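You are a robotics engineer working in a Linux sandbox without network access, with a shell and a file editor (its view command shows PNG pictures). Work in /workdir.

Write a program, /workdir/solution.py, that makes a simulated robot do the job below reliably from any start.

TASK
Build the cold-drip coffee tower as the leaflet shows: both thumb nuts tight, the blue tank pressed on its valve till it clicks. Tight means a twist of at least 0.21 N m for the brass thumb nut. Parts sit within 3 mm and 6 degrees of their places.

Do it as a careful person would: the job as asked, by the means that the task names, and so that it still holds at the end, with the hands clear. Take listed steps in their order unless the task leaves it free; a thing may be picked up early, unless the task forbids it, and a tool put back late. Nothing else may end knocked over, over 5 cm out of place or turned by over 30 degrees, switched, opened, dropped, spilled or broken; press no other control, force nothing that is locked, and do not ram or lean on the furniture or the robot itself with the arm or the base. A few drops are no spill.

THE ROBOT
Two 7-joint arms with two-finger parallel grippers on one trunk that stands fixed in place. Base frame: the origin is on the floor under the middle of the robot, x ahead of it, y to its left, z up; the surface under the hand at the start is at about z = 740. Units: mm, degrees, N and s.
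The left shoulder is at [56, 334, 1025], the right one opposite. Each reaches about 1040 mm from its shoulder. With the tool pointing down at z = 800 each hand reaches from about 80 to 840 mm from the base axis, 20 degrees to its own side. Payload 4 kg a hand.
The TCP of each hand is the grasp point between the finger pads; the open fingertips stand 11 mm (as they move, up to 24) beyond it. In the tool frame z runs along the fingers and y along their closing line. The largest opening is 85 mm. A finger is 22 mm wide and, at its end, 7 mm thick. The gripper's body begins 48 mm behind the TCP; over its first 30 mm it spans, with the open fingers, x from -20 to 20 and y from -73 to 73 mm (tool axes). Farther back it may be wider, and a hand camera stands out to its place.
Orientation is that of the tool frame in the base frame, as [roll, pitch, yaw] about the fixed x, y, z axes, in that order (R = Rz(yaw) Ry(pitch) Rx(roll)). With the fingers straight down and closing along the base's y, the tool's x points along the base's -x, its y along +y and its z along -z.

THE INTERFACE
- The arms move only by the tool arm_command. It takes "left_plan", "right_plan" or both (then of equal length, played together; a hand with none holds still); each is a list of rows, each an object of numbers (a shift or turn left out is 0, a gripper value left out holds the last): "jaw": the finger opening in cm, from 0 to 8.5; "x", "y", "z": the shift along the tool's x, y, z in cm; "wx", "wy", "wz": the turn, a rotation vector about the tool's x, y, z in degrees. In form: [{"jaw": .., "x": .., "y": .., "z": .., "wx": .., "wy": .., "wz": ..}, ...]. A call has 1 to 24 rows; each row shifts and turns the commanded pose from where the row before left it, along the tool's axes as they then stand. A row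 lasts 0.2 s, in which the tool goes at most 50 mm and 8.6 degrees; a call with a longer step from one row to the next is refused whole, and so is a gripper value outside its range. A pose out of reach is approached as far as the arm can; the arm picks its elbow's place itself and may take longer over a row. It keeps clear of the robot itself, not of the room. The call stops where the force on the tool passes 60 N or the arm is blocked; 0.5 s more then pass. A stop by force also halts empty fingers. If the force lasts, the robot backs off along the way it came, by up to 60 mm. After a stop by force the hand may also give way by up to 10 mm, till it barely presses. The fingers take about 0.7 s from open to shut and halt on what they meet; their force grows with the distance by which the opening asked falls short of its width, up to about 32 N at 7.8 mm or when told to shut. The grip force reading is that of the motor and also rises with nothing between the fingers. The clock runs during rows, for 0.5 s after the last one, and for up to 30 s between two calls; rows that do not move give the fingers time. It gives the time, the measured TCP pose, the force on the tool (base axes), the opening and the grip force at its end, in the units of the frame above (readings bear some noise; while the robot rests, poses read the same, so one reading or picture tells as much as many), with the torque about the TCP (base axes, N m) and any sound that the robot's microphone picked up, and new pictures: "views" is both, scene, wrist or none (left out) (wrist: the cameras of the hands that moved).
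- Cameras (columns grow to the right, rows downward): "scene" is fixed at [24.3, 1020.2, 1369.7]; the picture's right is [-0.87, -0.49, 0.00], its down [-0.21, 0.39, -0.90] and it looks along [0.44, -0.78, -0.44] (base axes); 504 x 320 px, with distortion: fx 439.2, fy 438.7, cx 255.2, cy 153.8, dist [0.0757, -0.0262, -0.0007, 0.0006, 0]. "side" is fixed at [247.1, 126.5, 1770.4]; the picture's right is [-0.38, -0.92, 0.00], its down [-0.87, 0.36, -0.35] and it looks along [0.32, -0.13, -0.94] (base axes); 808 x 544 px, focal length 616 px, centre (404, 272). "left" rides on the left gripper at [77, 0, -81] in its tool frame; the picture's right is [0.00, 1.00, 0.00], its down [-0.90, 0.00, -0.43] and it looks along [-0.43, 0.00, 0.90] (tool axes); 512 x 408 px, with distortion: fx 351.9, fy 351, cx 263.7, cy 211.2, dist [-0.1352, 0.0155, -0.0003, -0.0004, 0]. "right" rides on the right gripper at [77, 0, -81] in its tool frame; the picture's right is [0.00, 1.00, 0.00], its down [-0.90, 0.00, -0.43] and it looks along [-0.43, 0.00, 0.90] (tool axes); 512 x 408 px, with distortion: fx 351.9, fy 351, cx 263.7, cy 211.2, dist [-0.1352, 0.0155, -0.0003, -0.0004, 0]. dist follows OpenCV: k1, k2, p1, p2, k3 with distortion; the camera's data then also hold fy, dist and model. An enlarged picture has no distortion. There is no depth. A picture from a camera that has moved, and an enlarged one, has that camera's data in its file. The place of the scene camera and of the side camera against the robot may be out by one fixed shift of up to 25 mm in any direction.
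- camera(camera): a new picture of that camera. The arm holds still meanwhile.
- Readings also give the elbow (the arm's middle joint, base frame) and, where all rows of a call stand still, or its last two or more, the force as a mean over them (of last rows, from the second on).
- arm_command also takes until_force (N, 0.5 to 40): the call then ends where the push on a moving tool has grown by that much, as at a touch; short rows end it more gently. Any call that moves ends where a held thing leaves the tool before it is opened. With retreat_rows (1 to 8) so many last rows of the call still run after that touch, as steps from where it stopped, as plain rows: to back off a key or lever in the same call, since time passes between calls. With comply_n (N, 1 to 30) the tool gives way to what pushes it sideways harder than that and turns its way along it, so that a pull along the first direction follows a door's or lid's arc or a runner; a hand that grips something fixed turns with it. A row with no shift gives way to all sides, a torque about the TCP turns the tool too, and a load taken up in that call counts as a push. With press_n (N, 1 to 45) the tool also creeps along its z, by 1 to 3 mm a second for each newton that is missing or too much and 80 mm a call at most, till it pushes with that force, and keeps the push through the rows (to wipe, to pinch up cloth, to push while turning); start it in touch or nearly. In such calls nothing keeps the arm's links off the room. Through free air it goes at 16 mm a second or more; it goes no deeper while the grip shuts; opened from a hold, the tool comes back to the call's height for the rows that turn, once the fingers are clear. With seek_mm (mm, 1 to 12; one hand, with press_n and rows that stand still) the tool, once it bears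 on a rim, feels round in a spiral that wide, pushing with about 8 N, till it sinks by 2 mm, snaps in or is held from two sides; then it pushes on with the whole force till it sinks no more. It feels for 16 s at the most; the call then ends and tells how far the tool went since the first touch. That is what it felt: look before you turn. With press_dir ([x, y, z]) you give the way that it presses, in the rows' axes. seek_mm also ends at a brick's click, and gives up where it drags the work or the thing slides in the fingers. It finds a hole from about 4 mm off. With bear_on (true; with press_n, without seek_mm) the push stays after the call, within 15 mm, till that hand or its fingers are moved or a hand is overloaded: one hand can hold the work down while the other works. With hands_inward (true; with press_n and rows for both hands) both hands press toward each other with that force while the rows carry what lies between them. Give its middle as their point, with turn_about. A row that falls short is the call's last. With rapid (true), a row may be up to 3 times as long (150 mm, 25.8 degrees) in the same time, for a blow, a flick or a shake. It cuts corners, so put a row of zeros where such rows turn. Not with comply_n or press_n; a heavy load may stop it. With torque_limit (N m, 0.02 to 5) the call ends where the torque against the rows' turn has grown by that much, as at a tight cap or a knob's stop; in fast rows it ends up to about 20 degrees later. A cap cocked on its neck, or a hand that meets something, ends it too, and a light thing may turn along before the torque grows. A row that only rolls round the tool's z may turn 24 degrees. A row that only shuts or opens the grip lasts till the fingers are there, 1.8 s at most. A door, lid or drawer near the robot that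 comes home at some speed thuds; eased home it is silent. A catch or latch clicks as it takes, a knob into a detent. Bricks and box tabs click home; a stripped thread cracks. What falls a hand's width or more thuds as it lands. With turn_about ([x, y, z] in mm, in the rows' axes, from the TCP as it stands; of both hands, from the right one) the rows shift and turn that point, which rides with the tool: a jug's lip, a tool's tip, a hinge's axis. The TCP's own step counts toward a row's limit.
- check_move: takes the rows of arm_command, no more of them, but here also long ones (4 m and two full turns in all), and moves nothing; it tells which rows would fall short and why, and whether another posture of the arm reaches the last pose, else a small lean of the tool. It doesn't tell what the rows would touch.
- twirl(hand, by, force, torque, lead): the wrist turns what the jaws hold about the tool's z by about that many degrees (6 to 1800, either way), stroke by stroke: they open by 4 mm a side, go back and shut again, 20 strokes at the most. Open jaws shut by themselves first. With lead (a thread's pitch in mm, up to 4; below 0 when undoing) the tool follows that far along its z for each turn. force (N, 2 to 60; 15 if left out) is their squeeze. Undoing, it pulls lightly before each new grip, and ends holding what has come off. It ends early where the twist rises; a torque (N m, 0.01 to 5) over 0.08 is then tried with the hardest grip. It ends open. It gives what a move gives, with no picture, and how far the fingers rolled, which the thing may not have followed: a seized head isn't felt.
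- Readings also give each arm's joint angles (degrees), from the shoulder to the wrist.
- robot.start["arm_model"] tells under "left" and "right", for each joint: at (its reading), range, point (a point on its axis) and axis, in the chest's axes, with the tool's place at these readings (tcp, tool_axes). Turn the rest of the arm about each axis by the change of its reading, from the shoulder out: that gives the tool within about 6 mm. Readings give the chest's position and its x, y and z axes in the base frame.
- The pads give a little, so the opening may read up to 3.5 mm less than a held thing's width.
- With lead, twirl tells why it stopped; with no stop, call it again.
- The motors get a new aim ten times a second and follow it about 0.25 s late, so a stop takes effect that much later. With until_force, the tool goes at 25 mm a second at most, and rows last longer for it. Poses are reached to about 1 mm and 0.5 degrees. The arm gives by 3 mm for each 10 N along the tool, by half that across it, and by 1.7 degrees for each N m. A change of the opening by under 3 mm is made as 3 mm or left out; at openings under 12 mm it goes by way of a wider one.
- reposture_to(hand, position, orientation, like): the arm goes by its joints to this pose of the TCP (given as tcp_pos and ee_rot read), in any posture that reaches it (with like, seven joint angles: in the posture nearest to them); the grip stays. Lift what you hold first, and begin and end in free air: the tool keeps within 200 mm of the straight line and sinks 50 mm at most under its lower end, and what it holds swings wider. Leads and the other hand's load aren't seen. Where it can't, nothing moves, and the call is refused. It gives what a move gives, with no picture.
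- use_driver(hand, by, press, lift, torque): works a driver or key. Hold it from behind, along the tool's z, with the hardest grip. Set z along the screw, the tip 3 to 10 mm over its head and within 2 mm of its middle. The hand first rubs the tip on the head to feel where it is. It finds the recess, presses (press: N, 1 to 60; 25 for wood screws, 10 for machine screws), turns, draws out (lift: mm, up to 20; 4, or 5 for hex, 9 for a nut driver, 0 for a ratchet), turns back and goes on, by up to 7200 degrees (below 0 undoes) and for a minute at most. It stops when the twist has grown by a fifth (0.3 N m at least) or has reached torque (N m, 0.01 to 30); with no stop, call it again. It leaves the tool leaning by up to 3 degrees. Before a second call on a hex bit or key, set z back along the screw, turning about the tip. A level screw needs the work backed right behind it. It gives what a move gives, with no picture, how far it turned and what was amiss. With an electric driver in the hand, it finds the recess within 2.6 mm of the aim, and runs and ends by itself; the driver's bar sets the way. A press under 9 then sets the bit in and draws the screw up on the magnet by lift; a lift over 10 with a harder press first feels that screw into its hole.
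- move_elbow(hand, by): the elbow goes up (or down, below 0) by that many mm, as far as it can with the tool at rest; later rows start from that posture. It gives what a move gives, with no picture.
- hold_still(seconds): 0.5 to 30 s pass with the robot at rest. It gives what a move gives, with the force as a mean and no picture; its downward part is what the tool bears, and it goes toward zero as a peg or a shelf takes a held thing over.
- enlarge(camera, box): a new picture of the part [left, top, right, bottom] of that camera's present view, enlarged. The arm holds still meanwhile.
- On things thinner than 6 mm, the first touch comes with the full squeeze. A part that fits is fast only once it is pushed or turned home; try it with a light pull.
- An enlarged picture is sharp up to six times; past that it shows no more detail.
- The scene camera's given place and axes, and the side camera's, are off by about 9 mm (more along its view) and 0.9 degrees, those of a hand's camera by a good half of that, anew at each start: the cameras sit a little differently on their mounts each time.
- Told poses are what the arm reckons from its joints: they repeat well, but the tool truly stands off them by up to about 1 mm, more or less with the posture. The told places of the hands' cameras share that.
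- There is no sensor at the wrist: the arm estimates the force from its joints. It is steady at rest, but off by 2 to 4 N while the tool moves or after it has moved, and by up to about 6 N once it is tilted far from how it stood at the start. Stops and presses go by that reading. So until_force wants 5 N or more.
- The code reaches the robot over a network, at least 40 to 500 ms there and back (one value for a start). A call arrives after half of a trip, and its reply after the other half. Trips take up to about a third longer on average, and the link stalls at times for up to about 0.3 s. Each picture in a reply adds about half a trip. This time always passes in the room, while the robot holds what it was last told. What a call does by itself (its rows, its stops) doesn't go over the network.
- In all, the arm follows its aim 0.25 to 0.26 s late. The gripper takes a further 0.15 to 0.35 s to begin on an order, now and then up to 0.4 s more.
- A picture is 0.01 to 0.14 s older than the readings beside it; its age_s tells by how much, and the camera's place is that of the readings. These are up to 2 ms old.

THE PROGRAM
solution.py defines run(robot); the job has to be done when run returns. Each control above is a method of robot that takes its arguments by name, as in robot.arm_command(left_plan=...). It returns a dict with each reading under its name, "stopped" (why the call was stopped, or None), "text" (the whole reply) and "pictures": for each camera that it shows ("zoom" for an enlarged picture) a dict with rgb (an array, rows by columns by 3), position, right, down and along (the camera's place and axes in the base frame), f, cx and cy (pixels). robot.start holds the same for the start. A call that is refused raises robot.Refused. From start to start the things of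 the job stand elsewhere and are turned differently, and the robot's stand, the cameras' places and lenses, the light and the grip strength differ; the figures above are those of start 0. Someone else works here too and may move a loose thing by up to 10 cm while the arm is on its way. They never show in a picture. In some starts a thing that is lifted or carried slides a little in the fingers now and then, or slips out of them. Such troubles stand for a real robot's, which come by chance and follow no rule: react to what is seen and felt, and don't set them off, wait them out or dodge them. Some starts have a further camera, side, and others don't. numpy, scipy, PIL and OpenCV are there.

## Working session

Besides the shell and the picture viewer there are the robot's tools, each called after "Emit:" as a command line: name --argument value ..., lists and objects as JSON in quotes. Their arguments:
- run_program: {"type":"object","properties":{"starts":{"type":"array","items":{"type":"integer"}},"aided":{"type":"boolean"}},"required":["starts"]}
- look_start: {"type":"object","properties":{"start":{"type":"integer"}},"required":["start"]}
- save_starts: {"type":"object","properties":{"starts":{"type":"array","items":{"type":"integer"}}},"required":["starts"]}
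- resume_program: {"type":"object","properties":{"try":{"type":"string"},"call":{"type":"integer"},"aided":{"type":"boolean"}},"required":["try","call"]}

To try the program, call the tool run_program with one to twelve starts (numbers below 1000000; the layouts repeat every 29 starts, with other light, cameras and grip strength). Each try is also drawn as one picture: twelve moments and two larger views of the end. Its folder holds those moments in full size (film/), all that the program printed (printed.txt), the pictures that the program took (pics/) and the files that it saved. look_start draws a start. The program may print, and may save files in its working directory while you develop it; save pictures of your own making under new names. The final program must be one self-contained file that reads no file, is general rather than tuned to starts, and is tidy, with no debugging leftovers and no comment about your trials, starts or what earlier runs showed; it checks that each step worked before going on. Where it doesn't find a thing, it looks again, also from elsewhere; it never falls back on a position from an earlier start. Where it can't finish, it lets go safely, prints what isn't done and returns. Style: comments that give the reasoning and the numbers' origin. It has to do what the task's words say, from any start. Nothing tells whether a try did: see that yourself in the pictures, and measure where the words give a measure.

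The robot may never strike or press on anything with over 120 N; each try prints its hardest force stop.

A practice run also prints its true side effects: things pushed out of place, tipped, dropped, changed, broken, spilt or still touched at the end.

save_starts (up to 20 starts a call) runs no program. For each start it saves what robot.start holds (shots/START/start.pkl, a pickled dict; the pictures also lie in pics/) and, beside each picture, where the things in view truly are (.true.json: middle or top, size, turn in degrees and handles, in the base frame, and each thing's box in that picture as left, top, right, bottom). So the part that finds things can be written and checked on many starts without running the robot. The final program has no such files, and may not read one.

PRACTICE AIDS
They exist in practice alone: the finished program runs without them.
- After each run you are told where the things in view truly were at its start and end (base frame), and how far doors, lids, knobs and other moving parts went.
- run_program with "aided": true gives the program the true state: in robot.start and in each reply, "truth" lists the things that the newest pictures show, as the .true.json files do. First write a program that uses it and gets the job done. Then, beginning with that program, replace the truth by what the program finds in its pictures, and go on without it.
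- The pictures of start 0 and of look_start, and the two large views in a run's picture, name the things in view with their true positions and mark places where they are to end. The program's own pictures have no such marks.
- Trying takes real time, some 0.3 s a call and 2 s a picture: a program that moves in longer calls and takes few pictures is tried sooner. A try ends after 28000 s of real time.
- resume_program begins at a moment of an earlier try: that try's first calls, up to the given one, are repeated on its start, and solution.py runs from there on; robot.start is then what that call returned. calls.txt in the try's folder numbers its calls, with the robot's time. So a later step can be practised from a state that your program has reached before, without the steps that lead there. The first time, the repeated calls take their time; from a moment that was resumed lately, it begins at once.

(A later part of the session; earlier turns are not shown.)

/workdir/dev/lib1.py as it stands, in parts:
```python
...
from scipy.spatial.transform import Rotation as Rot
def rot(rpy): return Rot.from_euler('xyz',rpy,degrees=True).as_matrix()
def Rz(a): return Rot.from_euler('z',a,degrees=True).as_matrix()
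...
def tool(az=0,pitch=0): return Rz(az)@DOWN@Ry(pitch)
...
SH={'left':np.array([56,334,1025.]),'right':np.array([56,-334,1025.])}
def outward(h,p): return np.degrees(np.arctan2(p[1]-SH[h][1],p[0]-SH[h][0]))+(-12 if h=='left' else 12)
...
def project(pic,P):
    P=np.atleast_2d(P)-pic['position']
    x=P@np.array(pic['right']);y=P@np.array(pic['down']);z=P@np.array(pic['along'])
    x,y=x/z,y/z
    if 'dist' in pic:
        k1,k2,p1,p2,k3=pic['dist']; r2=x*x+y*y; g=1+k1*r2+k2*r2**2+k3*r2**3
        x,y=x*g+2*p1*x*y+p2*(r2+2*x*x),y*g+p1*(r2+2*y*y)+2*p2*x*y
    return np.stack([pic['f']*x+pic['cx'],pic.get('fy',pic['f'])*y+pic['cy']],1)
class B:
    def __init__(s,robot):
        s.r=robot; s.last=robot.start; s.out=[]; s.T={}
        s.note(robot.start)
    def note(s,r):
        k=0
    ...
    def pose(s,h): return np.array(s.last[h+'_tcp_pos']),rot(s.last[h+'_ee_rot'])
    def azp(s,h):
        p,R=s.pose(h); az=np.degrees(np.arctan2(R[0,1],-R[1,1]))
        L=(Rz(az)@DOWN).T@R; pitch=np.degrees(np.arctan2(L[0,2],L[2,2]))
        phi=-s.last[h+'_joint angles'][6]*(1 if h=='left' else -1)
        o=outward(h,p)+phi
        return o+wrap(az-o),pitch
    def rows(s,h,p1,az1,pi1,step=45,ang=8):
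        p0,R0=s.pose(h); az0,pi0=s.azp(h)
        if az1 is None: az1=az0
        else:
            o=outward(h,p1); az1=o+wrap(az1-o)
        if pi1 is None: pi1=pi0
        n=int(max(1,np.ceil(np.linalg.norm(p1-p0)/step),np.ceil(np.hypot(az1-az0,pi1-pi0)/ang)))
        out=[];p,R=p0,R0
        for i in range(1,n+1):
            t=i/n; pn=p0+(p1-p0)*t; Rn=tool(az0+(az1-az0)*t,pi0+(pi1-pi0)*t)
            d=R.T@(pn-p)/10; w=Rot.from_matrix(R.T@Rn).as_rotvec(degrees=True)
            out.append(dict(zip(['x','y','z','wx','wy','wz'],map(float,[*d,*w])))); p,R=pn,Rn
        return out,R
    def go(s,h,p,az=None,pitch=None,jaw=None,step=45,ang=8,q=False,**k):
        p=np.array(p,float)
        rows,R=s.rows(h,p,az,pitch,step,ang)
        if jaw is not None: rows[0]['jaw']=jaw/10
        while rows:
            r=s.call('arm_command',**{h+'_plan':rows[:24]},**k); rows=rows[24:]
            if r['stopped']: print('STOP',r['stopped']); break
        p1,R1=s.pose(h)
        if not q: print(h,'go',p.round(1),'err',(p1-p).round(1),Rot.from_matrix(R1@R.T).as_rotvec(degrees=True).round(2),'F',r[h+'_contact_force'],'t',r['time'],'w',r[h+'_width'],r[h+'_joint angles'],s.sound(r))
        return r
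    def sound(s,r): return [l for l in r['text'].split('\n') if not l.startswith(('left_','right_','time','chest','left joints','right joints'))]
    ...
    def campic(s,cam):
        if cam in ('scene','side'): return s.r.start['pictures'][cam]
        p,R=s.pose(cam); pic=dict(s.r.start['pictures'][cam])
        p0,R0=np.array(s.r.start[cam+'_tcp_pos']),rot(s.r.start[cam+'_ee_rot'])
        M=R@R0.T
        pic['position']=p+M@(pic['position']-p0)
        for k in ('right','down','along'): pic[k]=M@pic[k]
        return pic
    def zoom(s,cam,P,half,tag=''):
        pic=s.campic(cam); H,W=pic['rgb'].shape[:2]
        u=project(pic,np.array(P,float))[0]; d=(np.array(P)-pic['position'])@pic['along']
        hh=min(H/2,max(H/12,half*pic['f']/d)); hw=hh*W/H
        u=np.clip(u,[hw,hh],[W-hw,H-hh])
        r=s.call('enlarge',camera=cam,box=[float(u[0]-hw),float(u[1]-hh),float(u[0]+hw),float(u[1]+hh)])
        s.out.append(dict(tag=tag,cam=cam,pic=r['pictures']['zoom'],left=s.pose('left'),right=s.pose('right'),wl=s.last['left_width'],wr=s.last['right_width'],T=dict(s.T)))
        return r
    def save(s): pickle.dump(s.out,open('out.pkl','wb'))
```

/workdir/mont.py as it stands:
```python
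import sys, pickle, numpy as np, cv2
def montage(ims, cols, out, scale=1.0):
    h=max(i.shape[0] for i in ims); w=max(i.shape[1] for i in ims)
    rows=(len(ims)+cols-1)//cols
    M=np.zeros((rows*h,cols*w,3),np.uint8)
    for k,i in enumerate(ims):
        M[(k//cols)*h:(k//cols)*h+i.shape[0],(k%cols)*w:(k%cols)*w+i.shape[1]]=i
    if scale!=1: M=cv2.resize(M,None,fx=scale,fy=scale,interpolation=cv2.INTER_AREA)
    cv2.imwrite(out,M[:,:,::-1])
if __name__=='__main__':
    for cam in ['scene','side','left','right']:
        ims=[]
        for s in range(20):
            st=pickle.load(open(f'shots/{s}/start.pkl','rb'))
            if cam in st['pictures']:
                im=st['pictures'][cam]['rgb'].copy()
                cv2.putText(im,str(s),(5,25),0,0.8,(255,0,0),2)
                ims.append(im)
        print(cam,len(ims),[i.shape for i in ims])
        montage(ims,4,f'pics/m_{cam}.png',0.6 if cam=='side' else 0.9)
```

View /workdir/pics/005_start3.png

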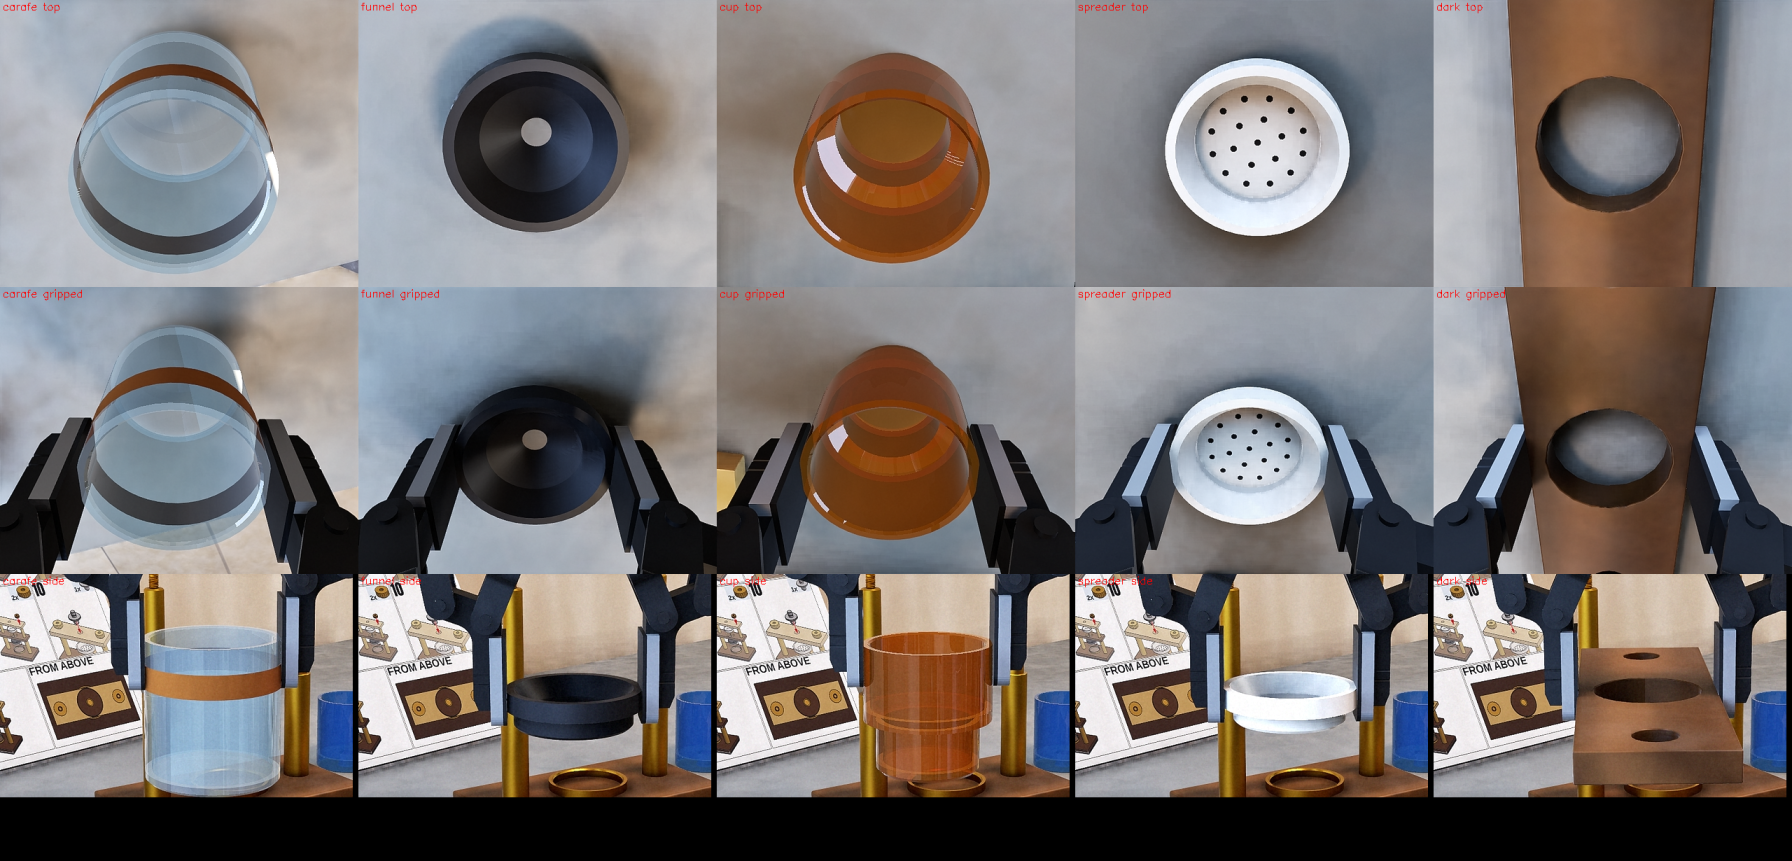

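View /workdir/pics/005_start11.png

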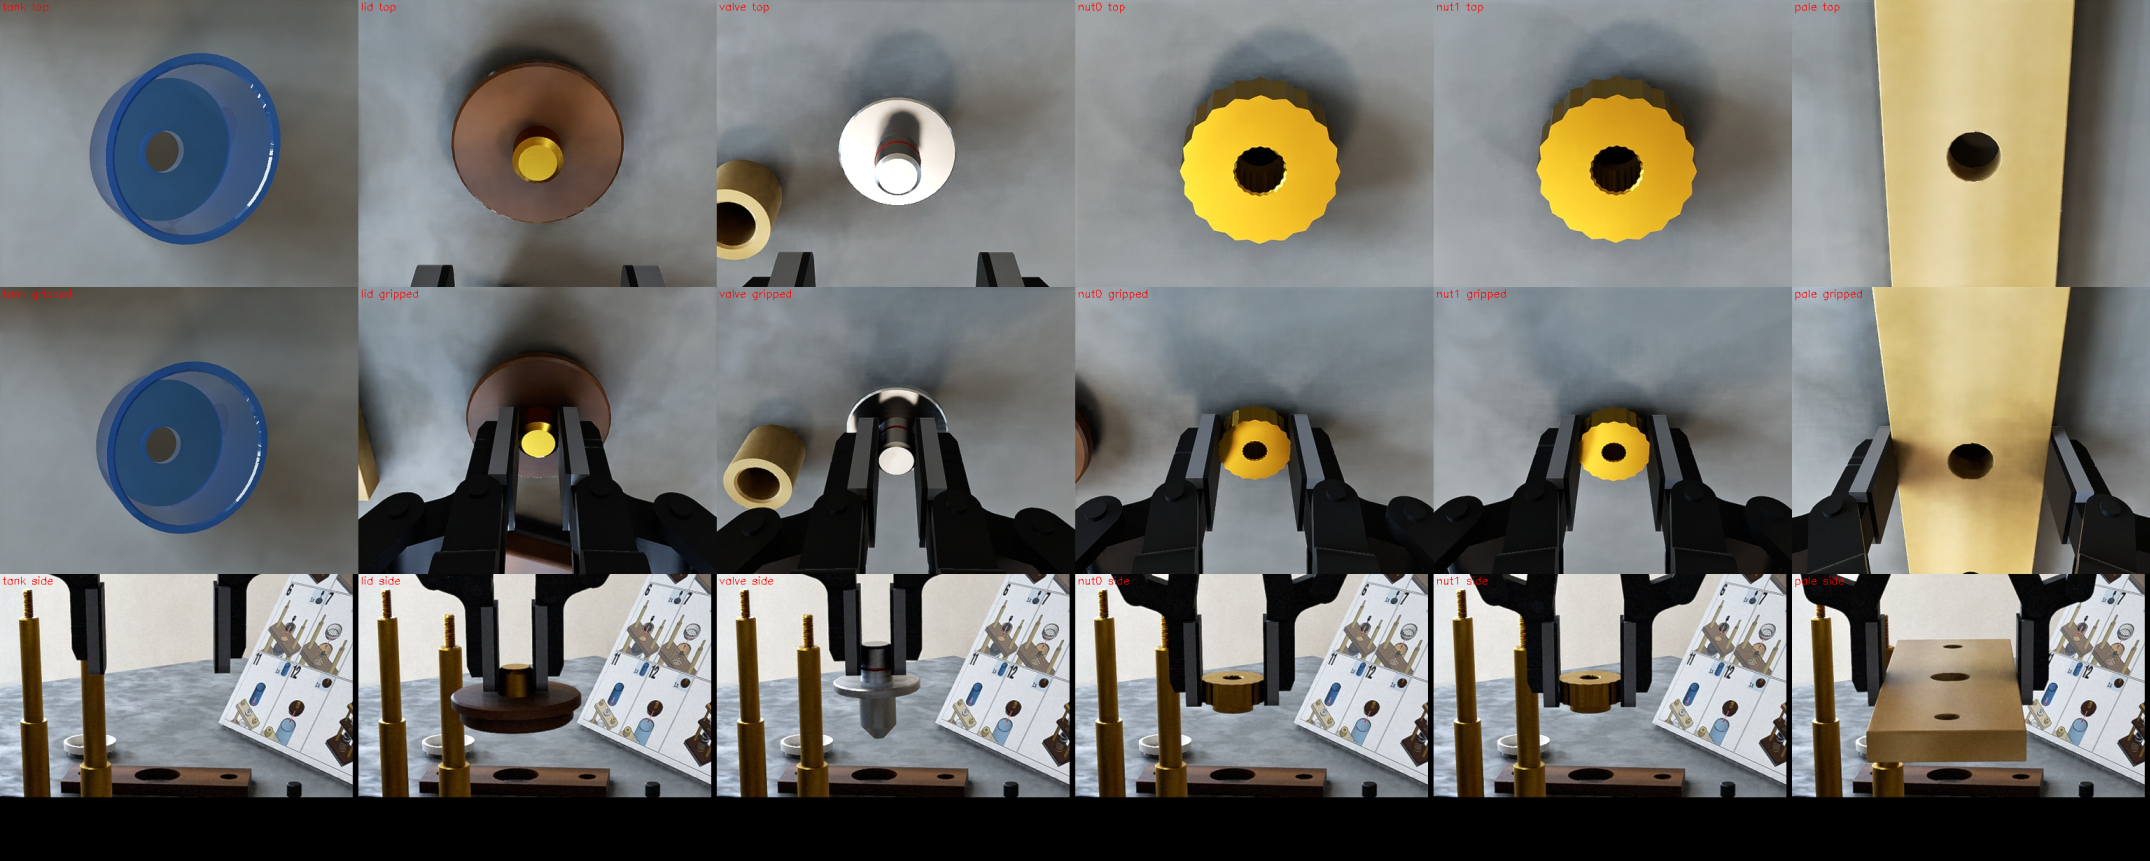

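```bash
cd /workdir && python3 - <<'EOF'
import re
s=open('dev/lib1.py').read()
# track the commanded pose; log to a file
s=s.replace("        s.note(robot.start)\n","        s.note(robot.start); s.cmd={h:s.pose(h) for h in SH}\n")
s=s.replace("        p0,R0=s.pose(h); az0,pi0=s.azp(h)\n","        p0,R0=s.cmd[h]; az0,pi0=s.azp(h)\n")
s=s.replace("""        p1,R1=s.pose(h)
        if not q""","""        p1,R1=s.pose(h)
        s.cmd[h]=(p,R) if not r['stopped'] and np.linalg.norm(p1-p)<5 else (p1,R1)
        if not q""")
s=s.replace("def rot(rpy)","LOG=open('log.txt','w') if __import__('os').path.exists('.link') else None\ndef print(*a):\n    __import__('builtins').print(*a,file=LOG,flush=True)\ndef rot(rpy)")
open('dev/lib1.py','w').write(s)
EOF
cat > dev/e4.py <<'EOF'
def run(robot):
    b=B(robot)
    b.go('left',[330,520,1100],-90)
    b.go('right',[330,-520,1100],90)
    def look(h,c,az,pitch,dist,half,tag):
        R=tool(az,pitch); al=R@np.array([-0.43,0,0.903]); cam=np.array(c)-al*dist
        p=cam-R@np.array([77,0,-81.])
        if np.linalg.norm(p-R[:,2]*309.5-SH[h])>725 or p[2]<995: return False
        b.go(h,p,az,pitch); b.zoom(h,c,half,tag); return True
    for h,names in (('left',['filter','funnel','cup','spreader','carafe','base']),('right',['base','tank','pale','dark','valve','lid','nut0'])):
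        for n in names:
            t=b.T[n]; c=np.array(t['centre']); o=outward(h,c)
            half=max(t['size'])*0.62+4
            if n=='base': c[2]=760; half=90
            for d,pitch in ((-110,0),(0,20),(110,0),(0,0),(-130,-20),(130,-20),(50,0)):
                al=np.cos(np.radians(25.5-pitch)); 
                R=tool(o+d,pitch); dist=(1002-c[2]+(R@np.array([77,0,-81.]))[2])/al
                ok=look(h,c,o+d,pitch,dist,half,n)
                if ok and n=='base':
                    a=np.radians(t['yaw'])
                    for sg in (1,-1):
                        q=np.array([c[0]+sg*65*np.cos(a),c[1]+sg*65*np.sin(a),945])
                        u=project(b.campic(h),q)[0]
                        if 20<u[0]<490 and 20<u[1]<390: b.zoom(h,q,25,'post')
            b.save()
        b.go(h,[330,520*(1 if h=='left' else -1),1100],-90 if h=='left' else 90,0)
EOF
cat dev/lib1.py dev/e4.py > solution.py
```

```text
(no output)
```

Emit:
run_program --starts '[7]' --aided true

```text
start 7: the program ran to its end; ended at 404 s after 201 calls; force stops 0; side effects: none; picture: runs/006_start7/film.png
truly, at the start (base frame, mm): tower base middle [472.0, -130.0, 849.0], turned 3.0 degrees; clear carafe middle [571.0, -12.0, 770.0], turned -58.0 degrees; black funnel middle [468.0, 106.0, 748.0], turned -19.0 degrees; dark shelf board middle [712.0, -62.0, 746.0], turned 57.0 degrees; amber grounds cup middle [617.0, 88.0, 767.0], turned -118.0 degrees; mesh filter middle [469.0, 215.0, 761.0], turned -2.0 degrees; white drip spreader middle [498.0, 307.0, 747.0], turned -144.0 degrees; pale shelf board middle [501.0, -335.0, 746.0], turned 83.0 degrees; steel drip valve middle [713.0, -341.0, 761.0], turned -86.0 degrees; wooden tank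 lid middle [575.0, -520.0, 752.0], turned 107.0 degrees; brass thumb nut middle [375.0, -246.0, 747.0], turned -1.0 degrees; brass thumb nut middle [387.0, -308.0, 747.0], turned -94.0 degrees; blue water tank middle [632.0, -242.0, 773.0], turned 71.0 degrees
truly, at the end (base frame, mm): tower base middle [472.0, -130.0, 849.0], turned 3.0 degrees; clear carafe middle [571.0, -12.0, 770.0], turned -58.0 degrees; black funnel middle [468.0, 106.0, 748.0], turned -19.0 degrees; dark shelf board middle [712.0, -62.0, 746.0], turned 57.0 degrees; amber grounds cup middle [617.0, 88.0, 767.0], turned -118.0 degrees; mesh filter middle [469.0, 215.0, 761.0], turned -2.0 degrees; white drip spreader middle [498.0, 307.0, 747.0], turned -144.0 degrees; pale shelf board middle [501.0, -335.0, 746.0], turned 83.0 degrees; steel drip valve middle [713.0, -341.0, 761.0], turned -86.0 degrees; wooden tank lid middle [575.0, -520.0, 752.0], turned 107.0 degrees; brass thumb nut middle [375.0, -246.0, 747.0], turned -1.0 degrees; brass thumb nut middle [387.0, -308.0, 747.0], turned -94.0 degrees; blue water tank middle [632.0, -242.0, 773.0], turned 71.0 degrees
```

```bash
cd /workdir; python3 - <<'EOF'
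import sys,re; sys.path.insert(0,'dev')
from lib1 import *
import cv2
from mont import montage
E=[];A=[]
for l in open('runs/006_start7/log.txt'):
    m=re.search(r'err \[(.*?)\] \[(.*?)\]',l)
    if m: E.append([float(x) for x in m[1].split()]);A.append([float(x) for x in m[2].split()])
E=np.array(E);A=np.array(A); print(len(E),E.mean(0),E.std(0),np.abs(E).max(0),A.std(0),np.abs(A).max(0)); print(E[::6].T)
out=pickle.load(open('runs/006_start7/out.pkl','rb'))
ims=[]
for k,o in enumerate(out):
    im=o['pic']['rgb'].copy(); cv2.putText(im,f"{k} {o['tag']}",(3,30),0,1.2,(255,0,0),2); ims.append(im)
montage(ims,11,'pics/a.png',0.35)
EOF
```

```text
83 [ 1.06506024 -2.74939759 -0.63253012] [14.71597308 21.34909142  0.90355502] [134.2 196.    3.5] [ 0.4026029   0.26471176 18.99454483] [  3.27   1.19 174.05]
[[ 0.6 -0.5 -1.1 -0.6 -0.3 -0.6 -0.3 -0.5 -1.1 -1.3 -1.8  0.   0.2  0.6]
 [-0.7 -0.3 -1.  -1.2 -1.1 -0.7 -0.3  0.4 -0.6 -0.3 -0.7  0.3 -0.2  0.3]
 [ 0.2  0.1 -0.2 -0.6 -0.6 -1.1 -1.4 -0.2 -0.5 -0.5 -0.9 -0.5 -1.6 -1.6]]
```

View /workdir/pics/a.png

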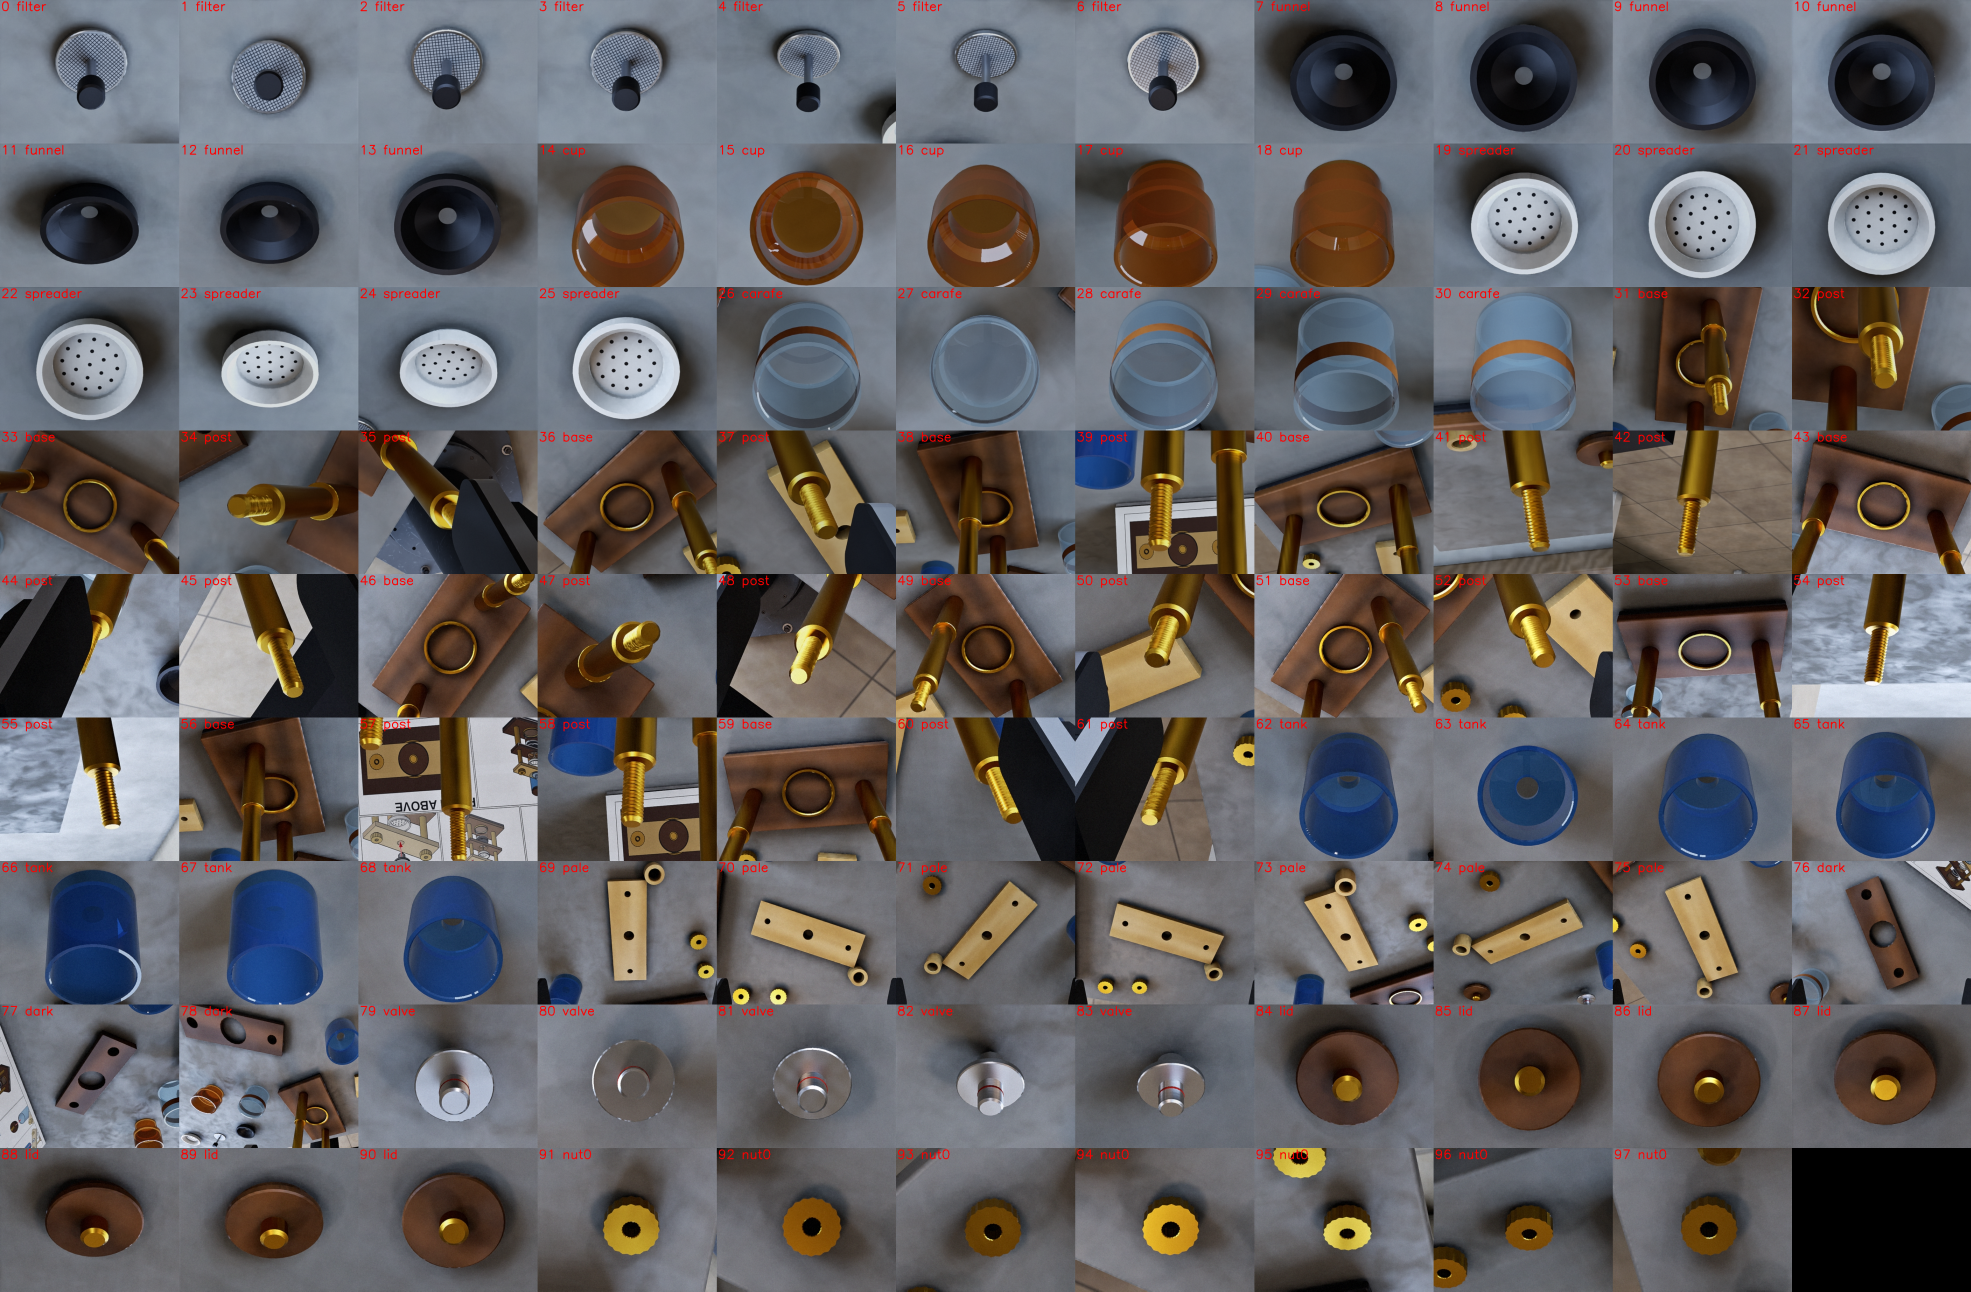

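```bash
cd /workdir && sed -E 's/F \[[^]]*\]//; s/ +/ /g' runs/006_start7/log.txt | cut -c1-150 | sed -n '1,24p;56,68p'
```

```text
left go [ 330. 520. 1100.] err [ 0.6 -0.7 0.2] [-0.1 0. -0. ] t 3.8 w 85.3 [-6.1, 1.9, 30.6, 94.9, -1.0, 83.6, 126.8] []
right go [ 330. -520. 1100.] err [-0.7 -0.8 -0.7] [ 0.2 -0. -0.1] t 6.9 w 85.3 [-85.5, 6.2, -55.2, 92.9, 5.1, 83.6, 119.8] []
left go [ 412.2 163.9 1002.1] err [-0.2 0.4 0.5] [-0.06 0.22 0.17] t 10.1 w 85.3 [27.4, 13.7, 3.1, 99.0, -0.9, 67.5, 113.9] []
left go [ 458.6 220.6 1002.1] err [-0.2 0.2 -0.1] [-0.17 0.09 -0.09] t 14.4 w 85.3 [26.4, 4.6, 17.1, 114.4, -11.4, 42.8, 25.7] []
left go [ 479.7 290.6 1002.1] err [-0.2 -0. -0.1] [ 0.01 0.1 -0.03] t 18.1 w 85.3 [32.9, 19.8, 38.1, 94.4, -12.8, 70.3, -74.0] []
left go [ 536.4 179. 1002.1] err [-0.3 -0.8 -0.4] [ 0.09 0.18 -0.23] t 21.8 w 85.3 [24.5, 28.1, 11.3, 77.8, -5.5, 74.8, 15.3] []
left go [ 287.5 141.9 1002.2] err [-0.5 -0.3 0.1] [-0.09 -0.03 -0.26] t 26.1 w 85.3 [42.1, -1.6, -17.5, 120.4, 22.4, 59.8, 87.6] []
left go [ 428.6 406.5 1002.2] err [-0.9 -0.3 0.1] [-0.31 0.03 -0.16] t 34.1 w 85.3 [3.7, 17.1, 40.9, 102.2, -30.3, 76.3, -54.5] []
left go [ 539.9 243.5 1002.1] err [-0.7 -1. -0.8] [ 0.02 0.22 -0.13] t 37.2 w 85.3 [23.3, 26.9, 20.8, 80.9, -9.6, 74.1, -23.8] []
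left go [ 395.8 65.9 1002.2] err [-1.4 -1.1 0. ] [ 0.04 0.14 -0.34] t 42.4 w 85.3 [23.3, 20.0, -20.7, 91.8, 7.3, 69.6, 105.9] []
left go [ 460. 112.9 1002.1] err [-0.9 -1.2 0.5] [-0.13 -0.15 -0.04] t 46.2 w 85.3 [25.5, 9.9, 1.0, 107.8, -8.4, 43.2, 21.5] []
left go [ 497.5 183.1 1002.2] err [-0.6 -0.1 0.3] [-0. -0. -0.14] t 49.8 w 85.3 [36.8, 23.8, 27.2, 86.6, -11.2, 72.4, -77.0] []
left go [ 530.4 51.9 1002.2] err [-1.1 -1. -0.2] [ 0.13 0.15 -0.24] t 53.5 w 85.3 [30.4, 34.5, -0.4, 66.5, 0.2, 79.2, 10.4] []
left go [ 261.7 73.2 1002.2] err [-1.6 -0.1 -0. ] [-0.08 -0.11 -0.47] t 57.7 w 85.3 [40.3, 3.1, -31.4, 116.3, 25.0, 59.8, 87.2] []
left go [ 471.5 314.9 1002.2] err [-0.3 -1.3 -0.1] [0. 0.19 0.09] t 65.7 w 85.3 [7.4, 19.8, 27.0, 96.1, -28.6, 75.5, -60.7] []
left go [ 549.6 119. 1002.2] err [-1.1 -1.1 -0.3] [-0.05 0.3 -0.14] t 68.7 w 85.3 [29.2, 32.6, 10.8, 70.1, -6.0, 78.0, -27.8] []
left go [ 556.3 46.5 1002.1] err [-0.7 -1. -0.1] [ 0.14 -0.03 -0.32] t 73.5 w 85.3 [18.3, 40.7, -25.3, 59.0, 16.4, 83.5, 106.0] []
left go [ 607. 95.2 1002.1] err [-0.9 -1.1 0. ] [-0.31 0.22 -0.26] t 77.5 w 85.3 [18.8, 27.9, -2.4, 81.5, -5.6, 51.6, 17.9] []
left go [ 636.9 158.8 1002.1] err [-0.6 -1.2 -0.6] [0.12 0.07 0.18] t 81.4 w 85.3 [26.6, 44.0, 25.1, 51.2, -17.1, 87.8, -81.8] []
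left go [ 433.3 41.1 1002.2] err [-1.3 -1. -0.4] [ 0.12 -0.07 -0.19] t 89.1 w 85.3 [30.6, 20.2, -25.6, 96.3, 31.4, 61.5, 97.2] []
left go [ 602.7 277.1 1002.2] err [-0.5 -1.1 -0.3] [ 0.08 0.29 -0.02] t 97.2 w 85.3 [9.6, 35.1, 27.9, 72.0, -35.5, 82.1, -73.2] []
left go [ 449.8 239.4 1002.2] err [-0.5 -1.1 -0.4] [-0.08 0.06 -0.1 ] t 104.2 w 85.3 [0.9, 16.0, -15.7, 96.9, 4.6, 67.8, 107.9] []
left go [ 487.9 309.8 1002.1] err [-0.2 -1.2 0.2] [ 0.14 0.17 -0.27] t 107.9 w 85.3 [0.5, 6.8, 2.1, 111.5, -8.8, 43.0, 22.7] []
left go [ 491.5 389.8 1002.2] err [-0.2 -0.9 0.6] [ 0.18 0.22 -0. ] t 111.7 w 85.3 [10.0, 20.3, 24.9, 91.3, -8.7, 70.6, -78.0] []
right go [ 456.9 -264. 1002.2] err [-1.7 -0.3 -0.7] [ 0.12 0.19 -0.17] t 278.1 w 85.3 [-38.4, 50.4, -96.5, 95.5, 49.8, 91.5, 61.8] []
right go [ 582.8 -317.8 1002.2] err [-0.9 0.1 -1.3] [-0.14 0.18 -0.27] t 281.7 w 85.3 [-28.4, 44.6, -63.3, 71.1, 39.0, 86.3, -17.9] []
right go [ 401.5 -521. 1002.2] err [-1.6 -0.1 -0.8] [ 0.09 -0.05 0.13] t 286.0 w 85.3 [-76.9, 23.1, -45.1, 97.4, -4.1, 68.1, -82.5] []
right go [ 335.1 -204.7 1002.2] err [-1.9 0.2 -0. ] [0.18 0.24 0.43] t 294.0 w 85.3 [-21.0, 43.3, -109.4, 118.3, 53.5, 96.7, 40.1] []
right go [ 540.4 -261.3 1002.2] err [-0.8 0.2 -1.3] [0.01 0.22 0.13] t 297.0 w 85.3 [-29.6, 52.1, -85.7, 79.4, 51.9, 93.3, 12.6] []
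right go [ 703.5 -67.9 1002.1] err [-1.8 -0.7 -0.9] [0.1 0.19 0.25] t 299.8 w 85.3 [-4.1, 58.0, -73.9, 55.2, 59.7, 76.9, -14.0] []
right go [ 691.9 -272. 1002.2] err [-2.1 0.9 -1.6] [ 0.01 0.09 -0.09] t 304.2 w 85.3 [-23.1, 59.5, -68.5, 45.1, 35.8, 89.4, -115.4] []
right go [ 508.7 -5.7 1002.2] err [ 1.342e+02 -1.960e+02 1.000e-01] [ -3.27 -1.19 174.05] t 310.5 w 85.3 [6.7, 61.4, -3.8, 15.9, -7.9, 117.6, -32.9] [
right go [ 701.6 -416.5 1002.1] err [-0.3 0.5 -0.5] [0. 0. 0.01] t 313.4 w 85.3 [-4.5, 52.5, 12.7, 32.2, -10.1, 95.9, -87.3] []
right go [ 701.4 -343.3 1002.1] err [0.1 0.5 0. ] [-0.01 -0.41 0.18] t 317.0 w 85.3 [-10.4, 34.5, -12.0, 71.2, 2.9, 55.0, 11.9] []
right go [ 673.2 -275.8 1002.1] err [0.2 0.5 0.3] [0.17 0.1 0.31] t 320.6 w 85.3 [-5.4, 48.8, -30.6, 44.5, 22.4, 90.9, 106.2] []
right go [ 619.3 -512.8 1002.2] err [ 0. 0.3 -0.5] [ 0.13 -0.18 -0.12] t 328.2 w 85.3 [-25.5, 39.6, 6.6, 60.9, -24.7, 81.1, -83.9] []
right go [ 560.1 -218.9 1002.2] err [ 0.1 0.5 -0.3] [-0.2 -0.1 0.08] t 336.3 w 85.3 [-2.9, 28.1, -39.8, 88.7, 40.2, 67.4, 93.5] []
```

```bash
cd /workdir && cat > dev/meas.py <<'EOF'
import sys; sys.path.insert(0,'/workdir/dev')
import numpy as np, pickle, cv2
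from scipy.spatial.transform import Rotation as Rot
from scipy.optimize import least_squares
out=pickle.load(open('/workdir/runs/006_start7/out.pkl','rb'))
def proj(o,P,cal):
    p=o['pic']; A=np.array([p['right'],p['down'],p['along']])
    X=((P-p['position'])@A.T-cal[:3])@Rot.from_rotvec(cal[3:6],degrees=True).as_matrix().T
    return X[...,:2]/X[...,2:]*p['f']*(1+cal[6]/100)+[p['cx'],p['cy']]
for o in out:
    o['L']=cv2.GaussianBlur(np.log(o['pic']['rgb'].astype(np.float32)+20),(0,0),1.0)
def prof(o,u,n,W):
    s=np.arange(-W-1,W+1.1,1.0)
    q=(u[:,None]+n[:,None]*s[None,:,None]).astype(np.float32)
    v=cv2.remap(o['L'],q[...,0],q[...,1],cv2.INTER_LINEAR,borderMode=cv2.BORDER_REPLICATE)
    return np.linalg.norm(v[:,2:]-v[:,:-2],axis=2)
th=np.linspace(0,2*np.pi,72,endpoint=False)
def circ(c,r,z,d=0): return np.stack([c[0]+r*np.cos(th+d),c[1]+r*np.sin(th+d),740+z+0*th],1)
def normals(o,c,r,z,cal):
    u=proj(o,circ(c,r,z),cal); t=proj(o,circ(c,r,z,0.01),cal)-u; t/=np.linalg.norm(t,axis=1,keepdims=True)
    return u,np.stack([t[:,1],-t[:,0]],1)
C=dict(funnel=[(28.5,16),(25,16)],cup=[(27,54),(24.5,54)],spreader=[(28,15),(24.5,15)],carafe=[(28,60),(25.5,60)],tank=[(28.5,66),(25.5,66)],nut0=[(4.2,14),(13.6,14)],lid=[(6.5,24),(28.5,12)],valve=[(19,26),(6,42)],filter=[(18,3),(5.5,41)],pale=[(8,12)])
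if __name__=='__main__':
    # coarse: per picture 2D shift of the model
    obs=[]
    for k,o in enumerate(out):
        n=o['tag']
        if n not in C or k==78: continue
        c=o['T'][n]['centre']; cal=np.zeros(7)
        U=[];N=[]
        for r,z in C[n]:
            u,nn=normals(o,c,r,z,cal); U.append(u);N.append(nn)
        U=np.vstack(U);N=np.vstack(N); W=70
        g=prof(o,U,N,W); g=g/(g+0.08); g=cv2.blur(g,(3,1))
        d=np.stack(np.meshgrid(np.arange(-48,49),np.arange(-48,49)),-1).reshape(-1,2)
        S=g[np.arange(len(U))[None],np.round(d@N.T+W).astype(int)].mean(1)
        best=d[S.argmax()]
        P=np.array([c[0],c[1],740+C[n][0][1]])
        obs.append((k,n,proj(o,P,cal)+best))
    names=list(C)
    def res(x):
        r=[]
        for k,n,u in obs:
            o=out[k]; cal=np.r_[x[:6] if o['cam']=='left' else x[6:12],0]; i=names.index(n)
            r.append((proj(o,np.r_[x[12+2*i:14+2*i],740+C[n][0][1]],cal)-u)*330/o['pic']['f'])
        return np.concatenate(r+[x[:12]*0.01])
    x0=np.r_[np.zeros(12),np.concatenate([out[-1]['T'][n]['centre'][:2] for n in names])]
    s=least_squares(res,x0,loss='soft_l1',f_scale=0.3); x=s.x
    np.set_printoptions(precision=2,suppress=True,linewidth=200)
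    print(x[:6],x[6:12]); print((x[12:]-x0[12:]).reshape(-1,2).T); print(np.median(np.abs(s.fun)),np.sort(np.abs(s.fun))[-20:])
    pickle.dump((x,names),open('/workdir/dev/cal7.pkl','wb'))
    ims=[]
    for i,n in enumerate(names):
        c=x[12+2*i:14+2*i]; rs=np.arange(0.5,32,0.125); zs=np.arange(-2,70,0.25)
        Acc=np.zeros((len(zs),len(rs)))
        for k,m,u in obs:
            if m!=n: continue
            o=out[k]; cal=np.r_[x[:6] if o['cam']=='left' else x[6:12],0]
            sh=u-proj(o,np.r_[c,740+C[n][0][1]],cal)
            if np.linalg.norm(sh)*330/o['pic']['f']>1.2: sh*=0
            gx=cv2.Sobel(o['L'],-1,1,0)/4; gy=cv2.Sobel(o['L'],-1,0,1)/4
            for j,z in enumerate(zs):
                P=np.stack([c[0]+rs[:,None]*np.cos(th),c[1]+rs[:,None]*np.sin(th),740+z+0*rs[:,None]*th],-1)
                q=(proj(o,P,cal)+sh).astype(np.float32); t=np.roll(q,1,1)-np.roll(q,-1,1); t/=np.linalg.norm(t,axis=2,keepdims=True)
                a=cv2.remap(gx,q[...,0],q[...,1],1); b=cv2.remap(gy,q[...,0],q[...,1],1)
                g=np.linalg.norm(a*t[...,1:]-b*t[...,:1],axis=2)-np.linalg.norm(a*t[...,:1]+b*t[...,1:],axis=2)*1.5
                g=np.maximum(g,0); Acc[j]+=(g/(g+0.06)).mean(1)
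        Acc/=sum(m==n for k,m,u in obs)
        from scipy.ndimage import maximum_filter
        pk=np.argwhere((Acc==maximum_filter(Acc,(9,7)))&(Acc>0.4*Acc.max())); pk=sorted(pk,key=lambda p:-Acc[tuple(p)])[:9]
        print(n,' '.join(f'({rs[p[1]]:.2f},{zs[p[0]]:.1f}):{Acc[tuple(p)]:.2f}' for p in pk))
        im=cv2.applyColorMap((255*Acc[::-1]/Acc.max()).astype(np.uint8),cv2.COLORMAP_TURBO); im=cv2.resize(im,None,fx=1,fy=2)
        cv2.putText(im,n,(3,14),0,0.5,(255,255,255)); ims.append(im)
    cv2.imwrite('/workdir/pics/a.png',np.vstack([np.hstack(ims[:5]),np.hstack(ims[5:])]))
EOF
time python3 dev/meas.py
```

```text
[ 1.94 -0.65 -3.27 -0.51  0.57  0.16] [-0.86 -1.16  0.26 -0.28  0.2  -0.38]
[[-0.14 -0.95 -1.03 -0.82 -0.04 -0.1  -0.63 -0.84 -0.78 -0.99]
 [-1.53 -1.31 -1.11 -0.87  0.63  0.22 -0.11  0.66 -0.86  0.08]]
0.13450138621968175 [0.4  0.41 0.43 0.44 0.45 0.46 0.46 0.49 0.49 0.5  0.56 0.57 0.58 0.59 0.61 0.65 0.68 0.86 1.06 8.07]
funnel (5.12,-0.5):0.91 (29.12,16.0):0.80 (25.50,16.0):0.77 (18.38,7.8):0.58 (29.50,8.5):0.48 (30.75,12.5):0.40 (30.50,6.5):0.38 (26.88,20.5):0.38
cup (27.62,54.2):0.73 (24.62,53.0):0.59 (25.38,54.2):0.55 (24.62,26.2):0.50 (19.25,20.8):0.42 (27.62,21.0):0.42 (28.00,50.0):0.40 (22.25,-0.8):0.39 (26.25,51.2):0.37
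spreader (28.75,14.8):0.68 (1.25,3.5):0.65 (20.38,6.0):0.53 (29.12,7.2):0.51 (30.38,10.2):0.47 (25.50,14.8):0.43 (30.62,5.0):0.33 (28.50,18.2):0.32 (26.88,18.0):0.31
carafe (29.50,40.5):0.64 (29.38,50.8):0.63 (29.25,3.2):0.50 (26.12,60.2):0.48 (29.25,55.2):0.38 (28.50,-1.8):0.37 (29.25,61.2):0.37 (26.12,3.5):0.36 (27.62,58.2):0.36
tank (28.62,66.5):0.79 (25.62,65.5):0.64 (26.38,66.5):0.58 (28.00,-0.2):0.50 (28.62,1.5):0.49 (28.88,62.8):0.42 (7.50,12.5):0.41 (25.62,12.2):0.36 (27.25,62.8):0.33
nut0 (4.25,13.5):0.92 (13.75,14.0):0.80 (13.88,4.2):0.43 (12.50,-1.8):0.37
lid (8.12,23.0):0.80 (28.50,12.2):0.75 (27.50,13.0):0.67 (6.00,25.0):0.65 (8.00,13.0):0.47 (28.75,4.2):0.34
valve (19.12,26.2):0.57 (7.00,41.5):0.55 (5.75,43.0):0.50 (18.38,27.0):0.49 (6.50,32.5):0.47 (7.50,32.8):0.43 (5.25,30.5):0.38 (6.00,40.2):0.35 (2.62,22.8):0.32
filter (5.62,41.8):0.68 (6.50,40.2):0.67 (18.50,2.8):0.60 (19.50,0.0):0.50 (6.38,29.8):0.48 (16.38,8.8):0.32 (15.38,-0.8):0.32 (14.62,-1.8):0.31 (13.00,1.8):0.29
pale (8.38,12.0):0.96
real	0m49.015s
user	0m48.538s
sys	0m0.674s
```

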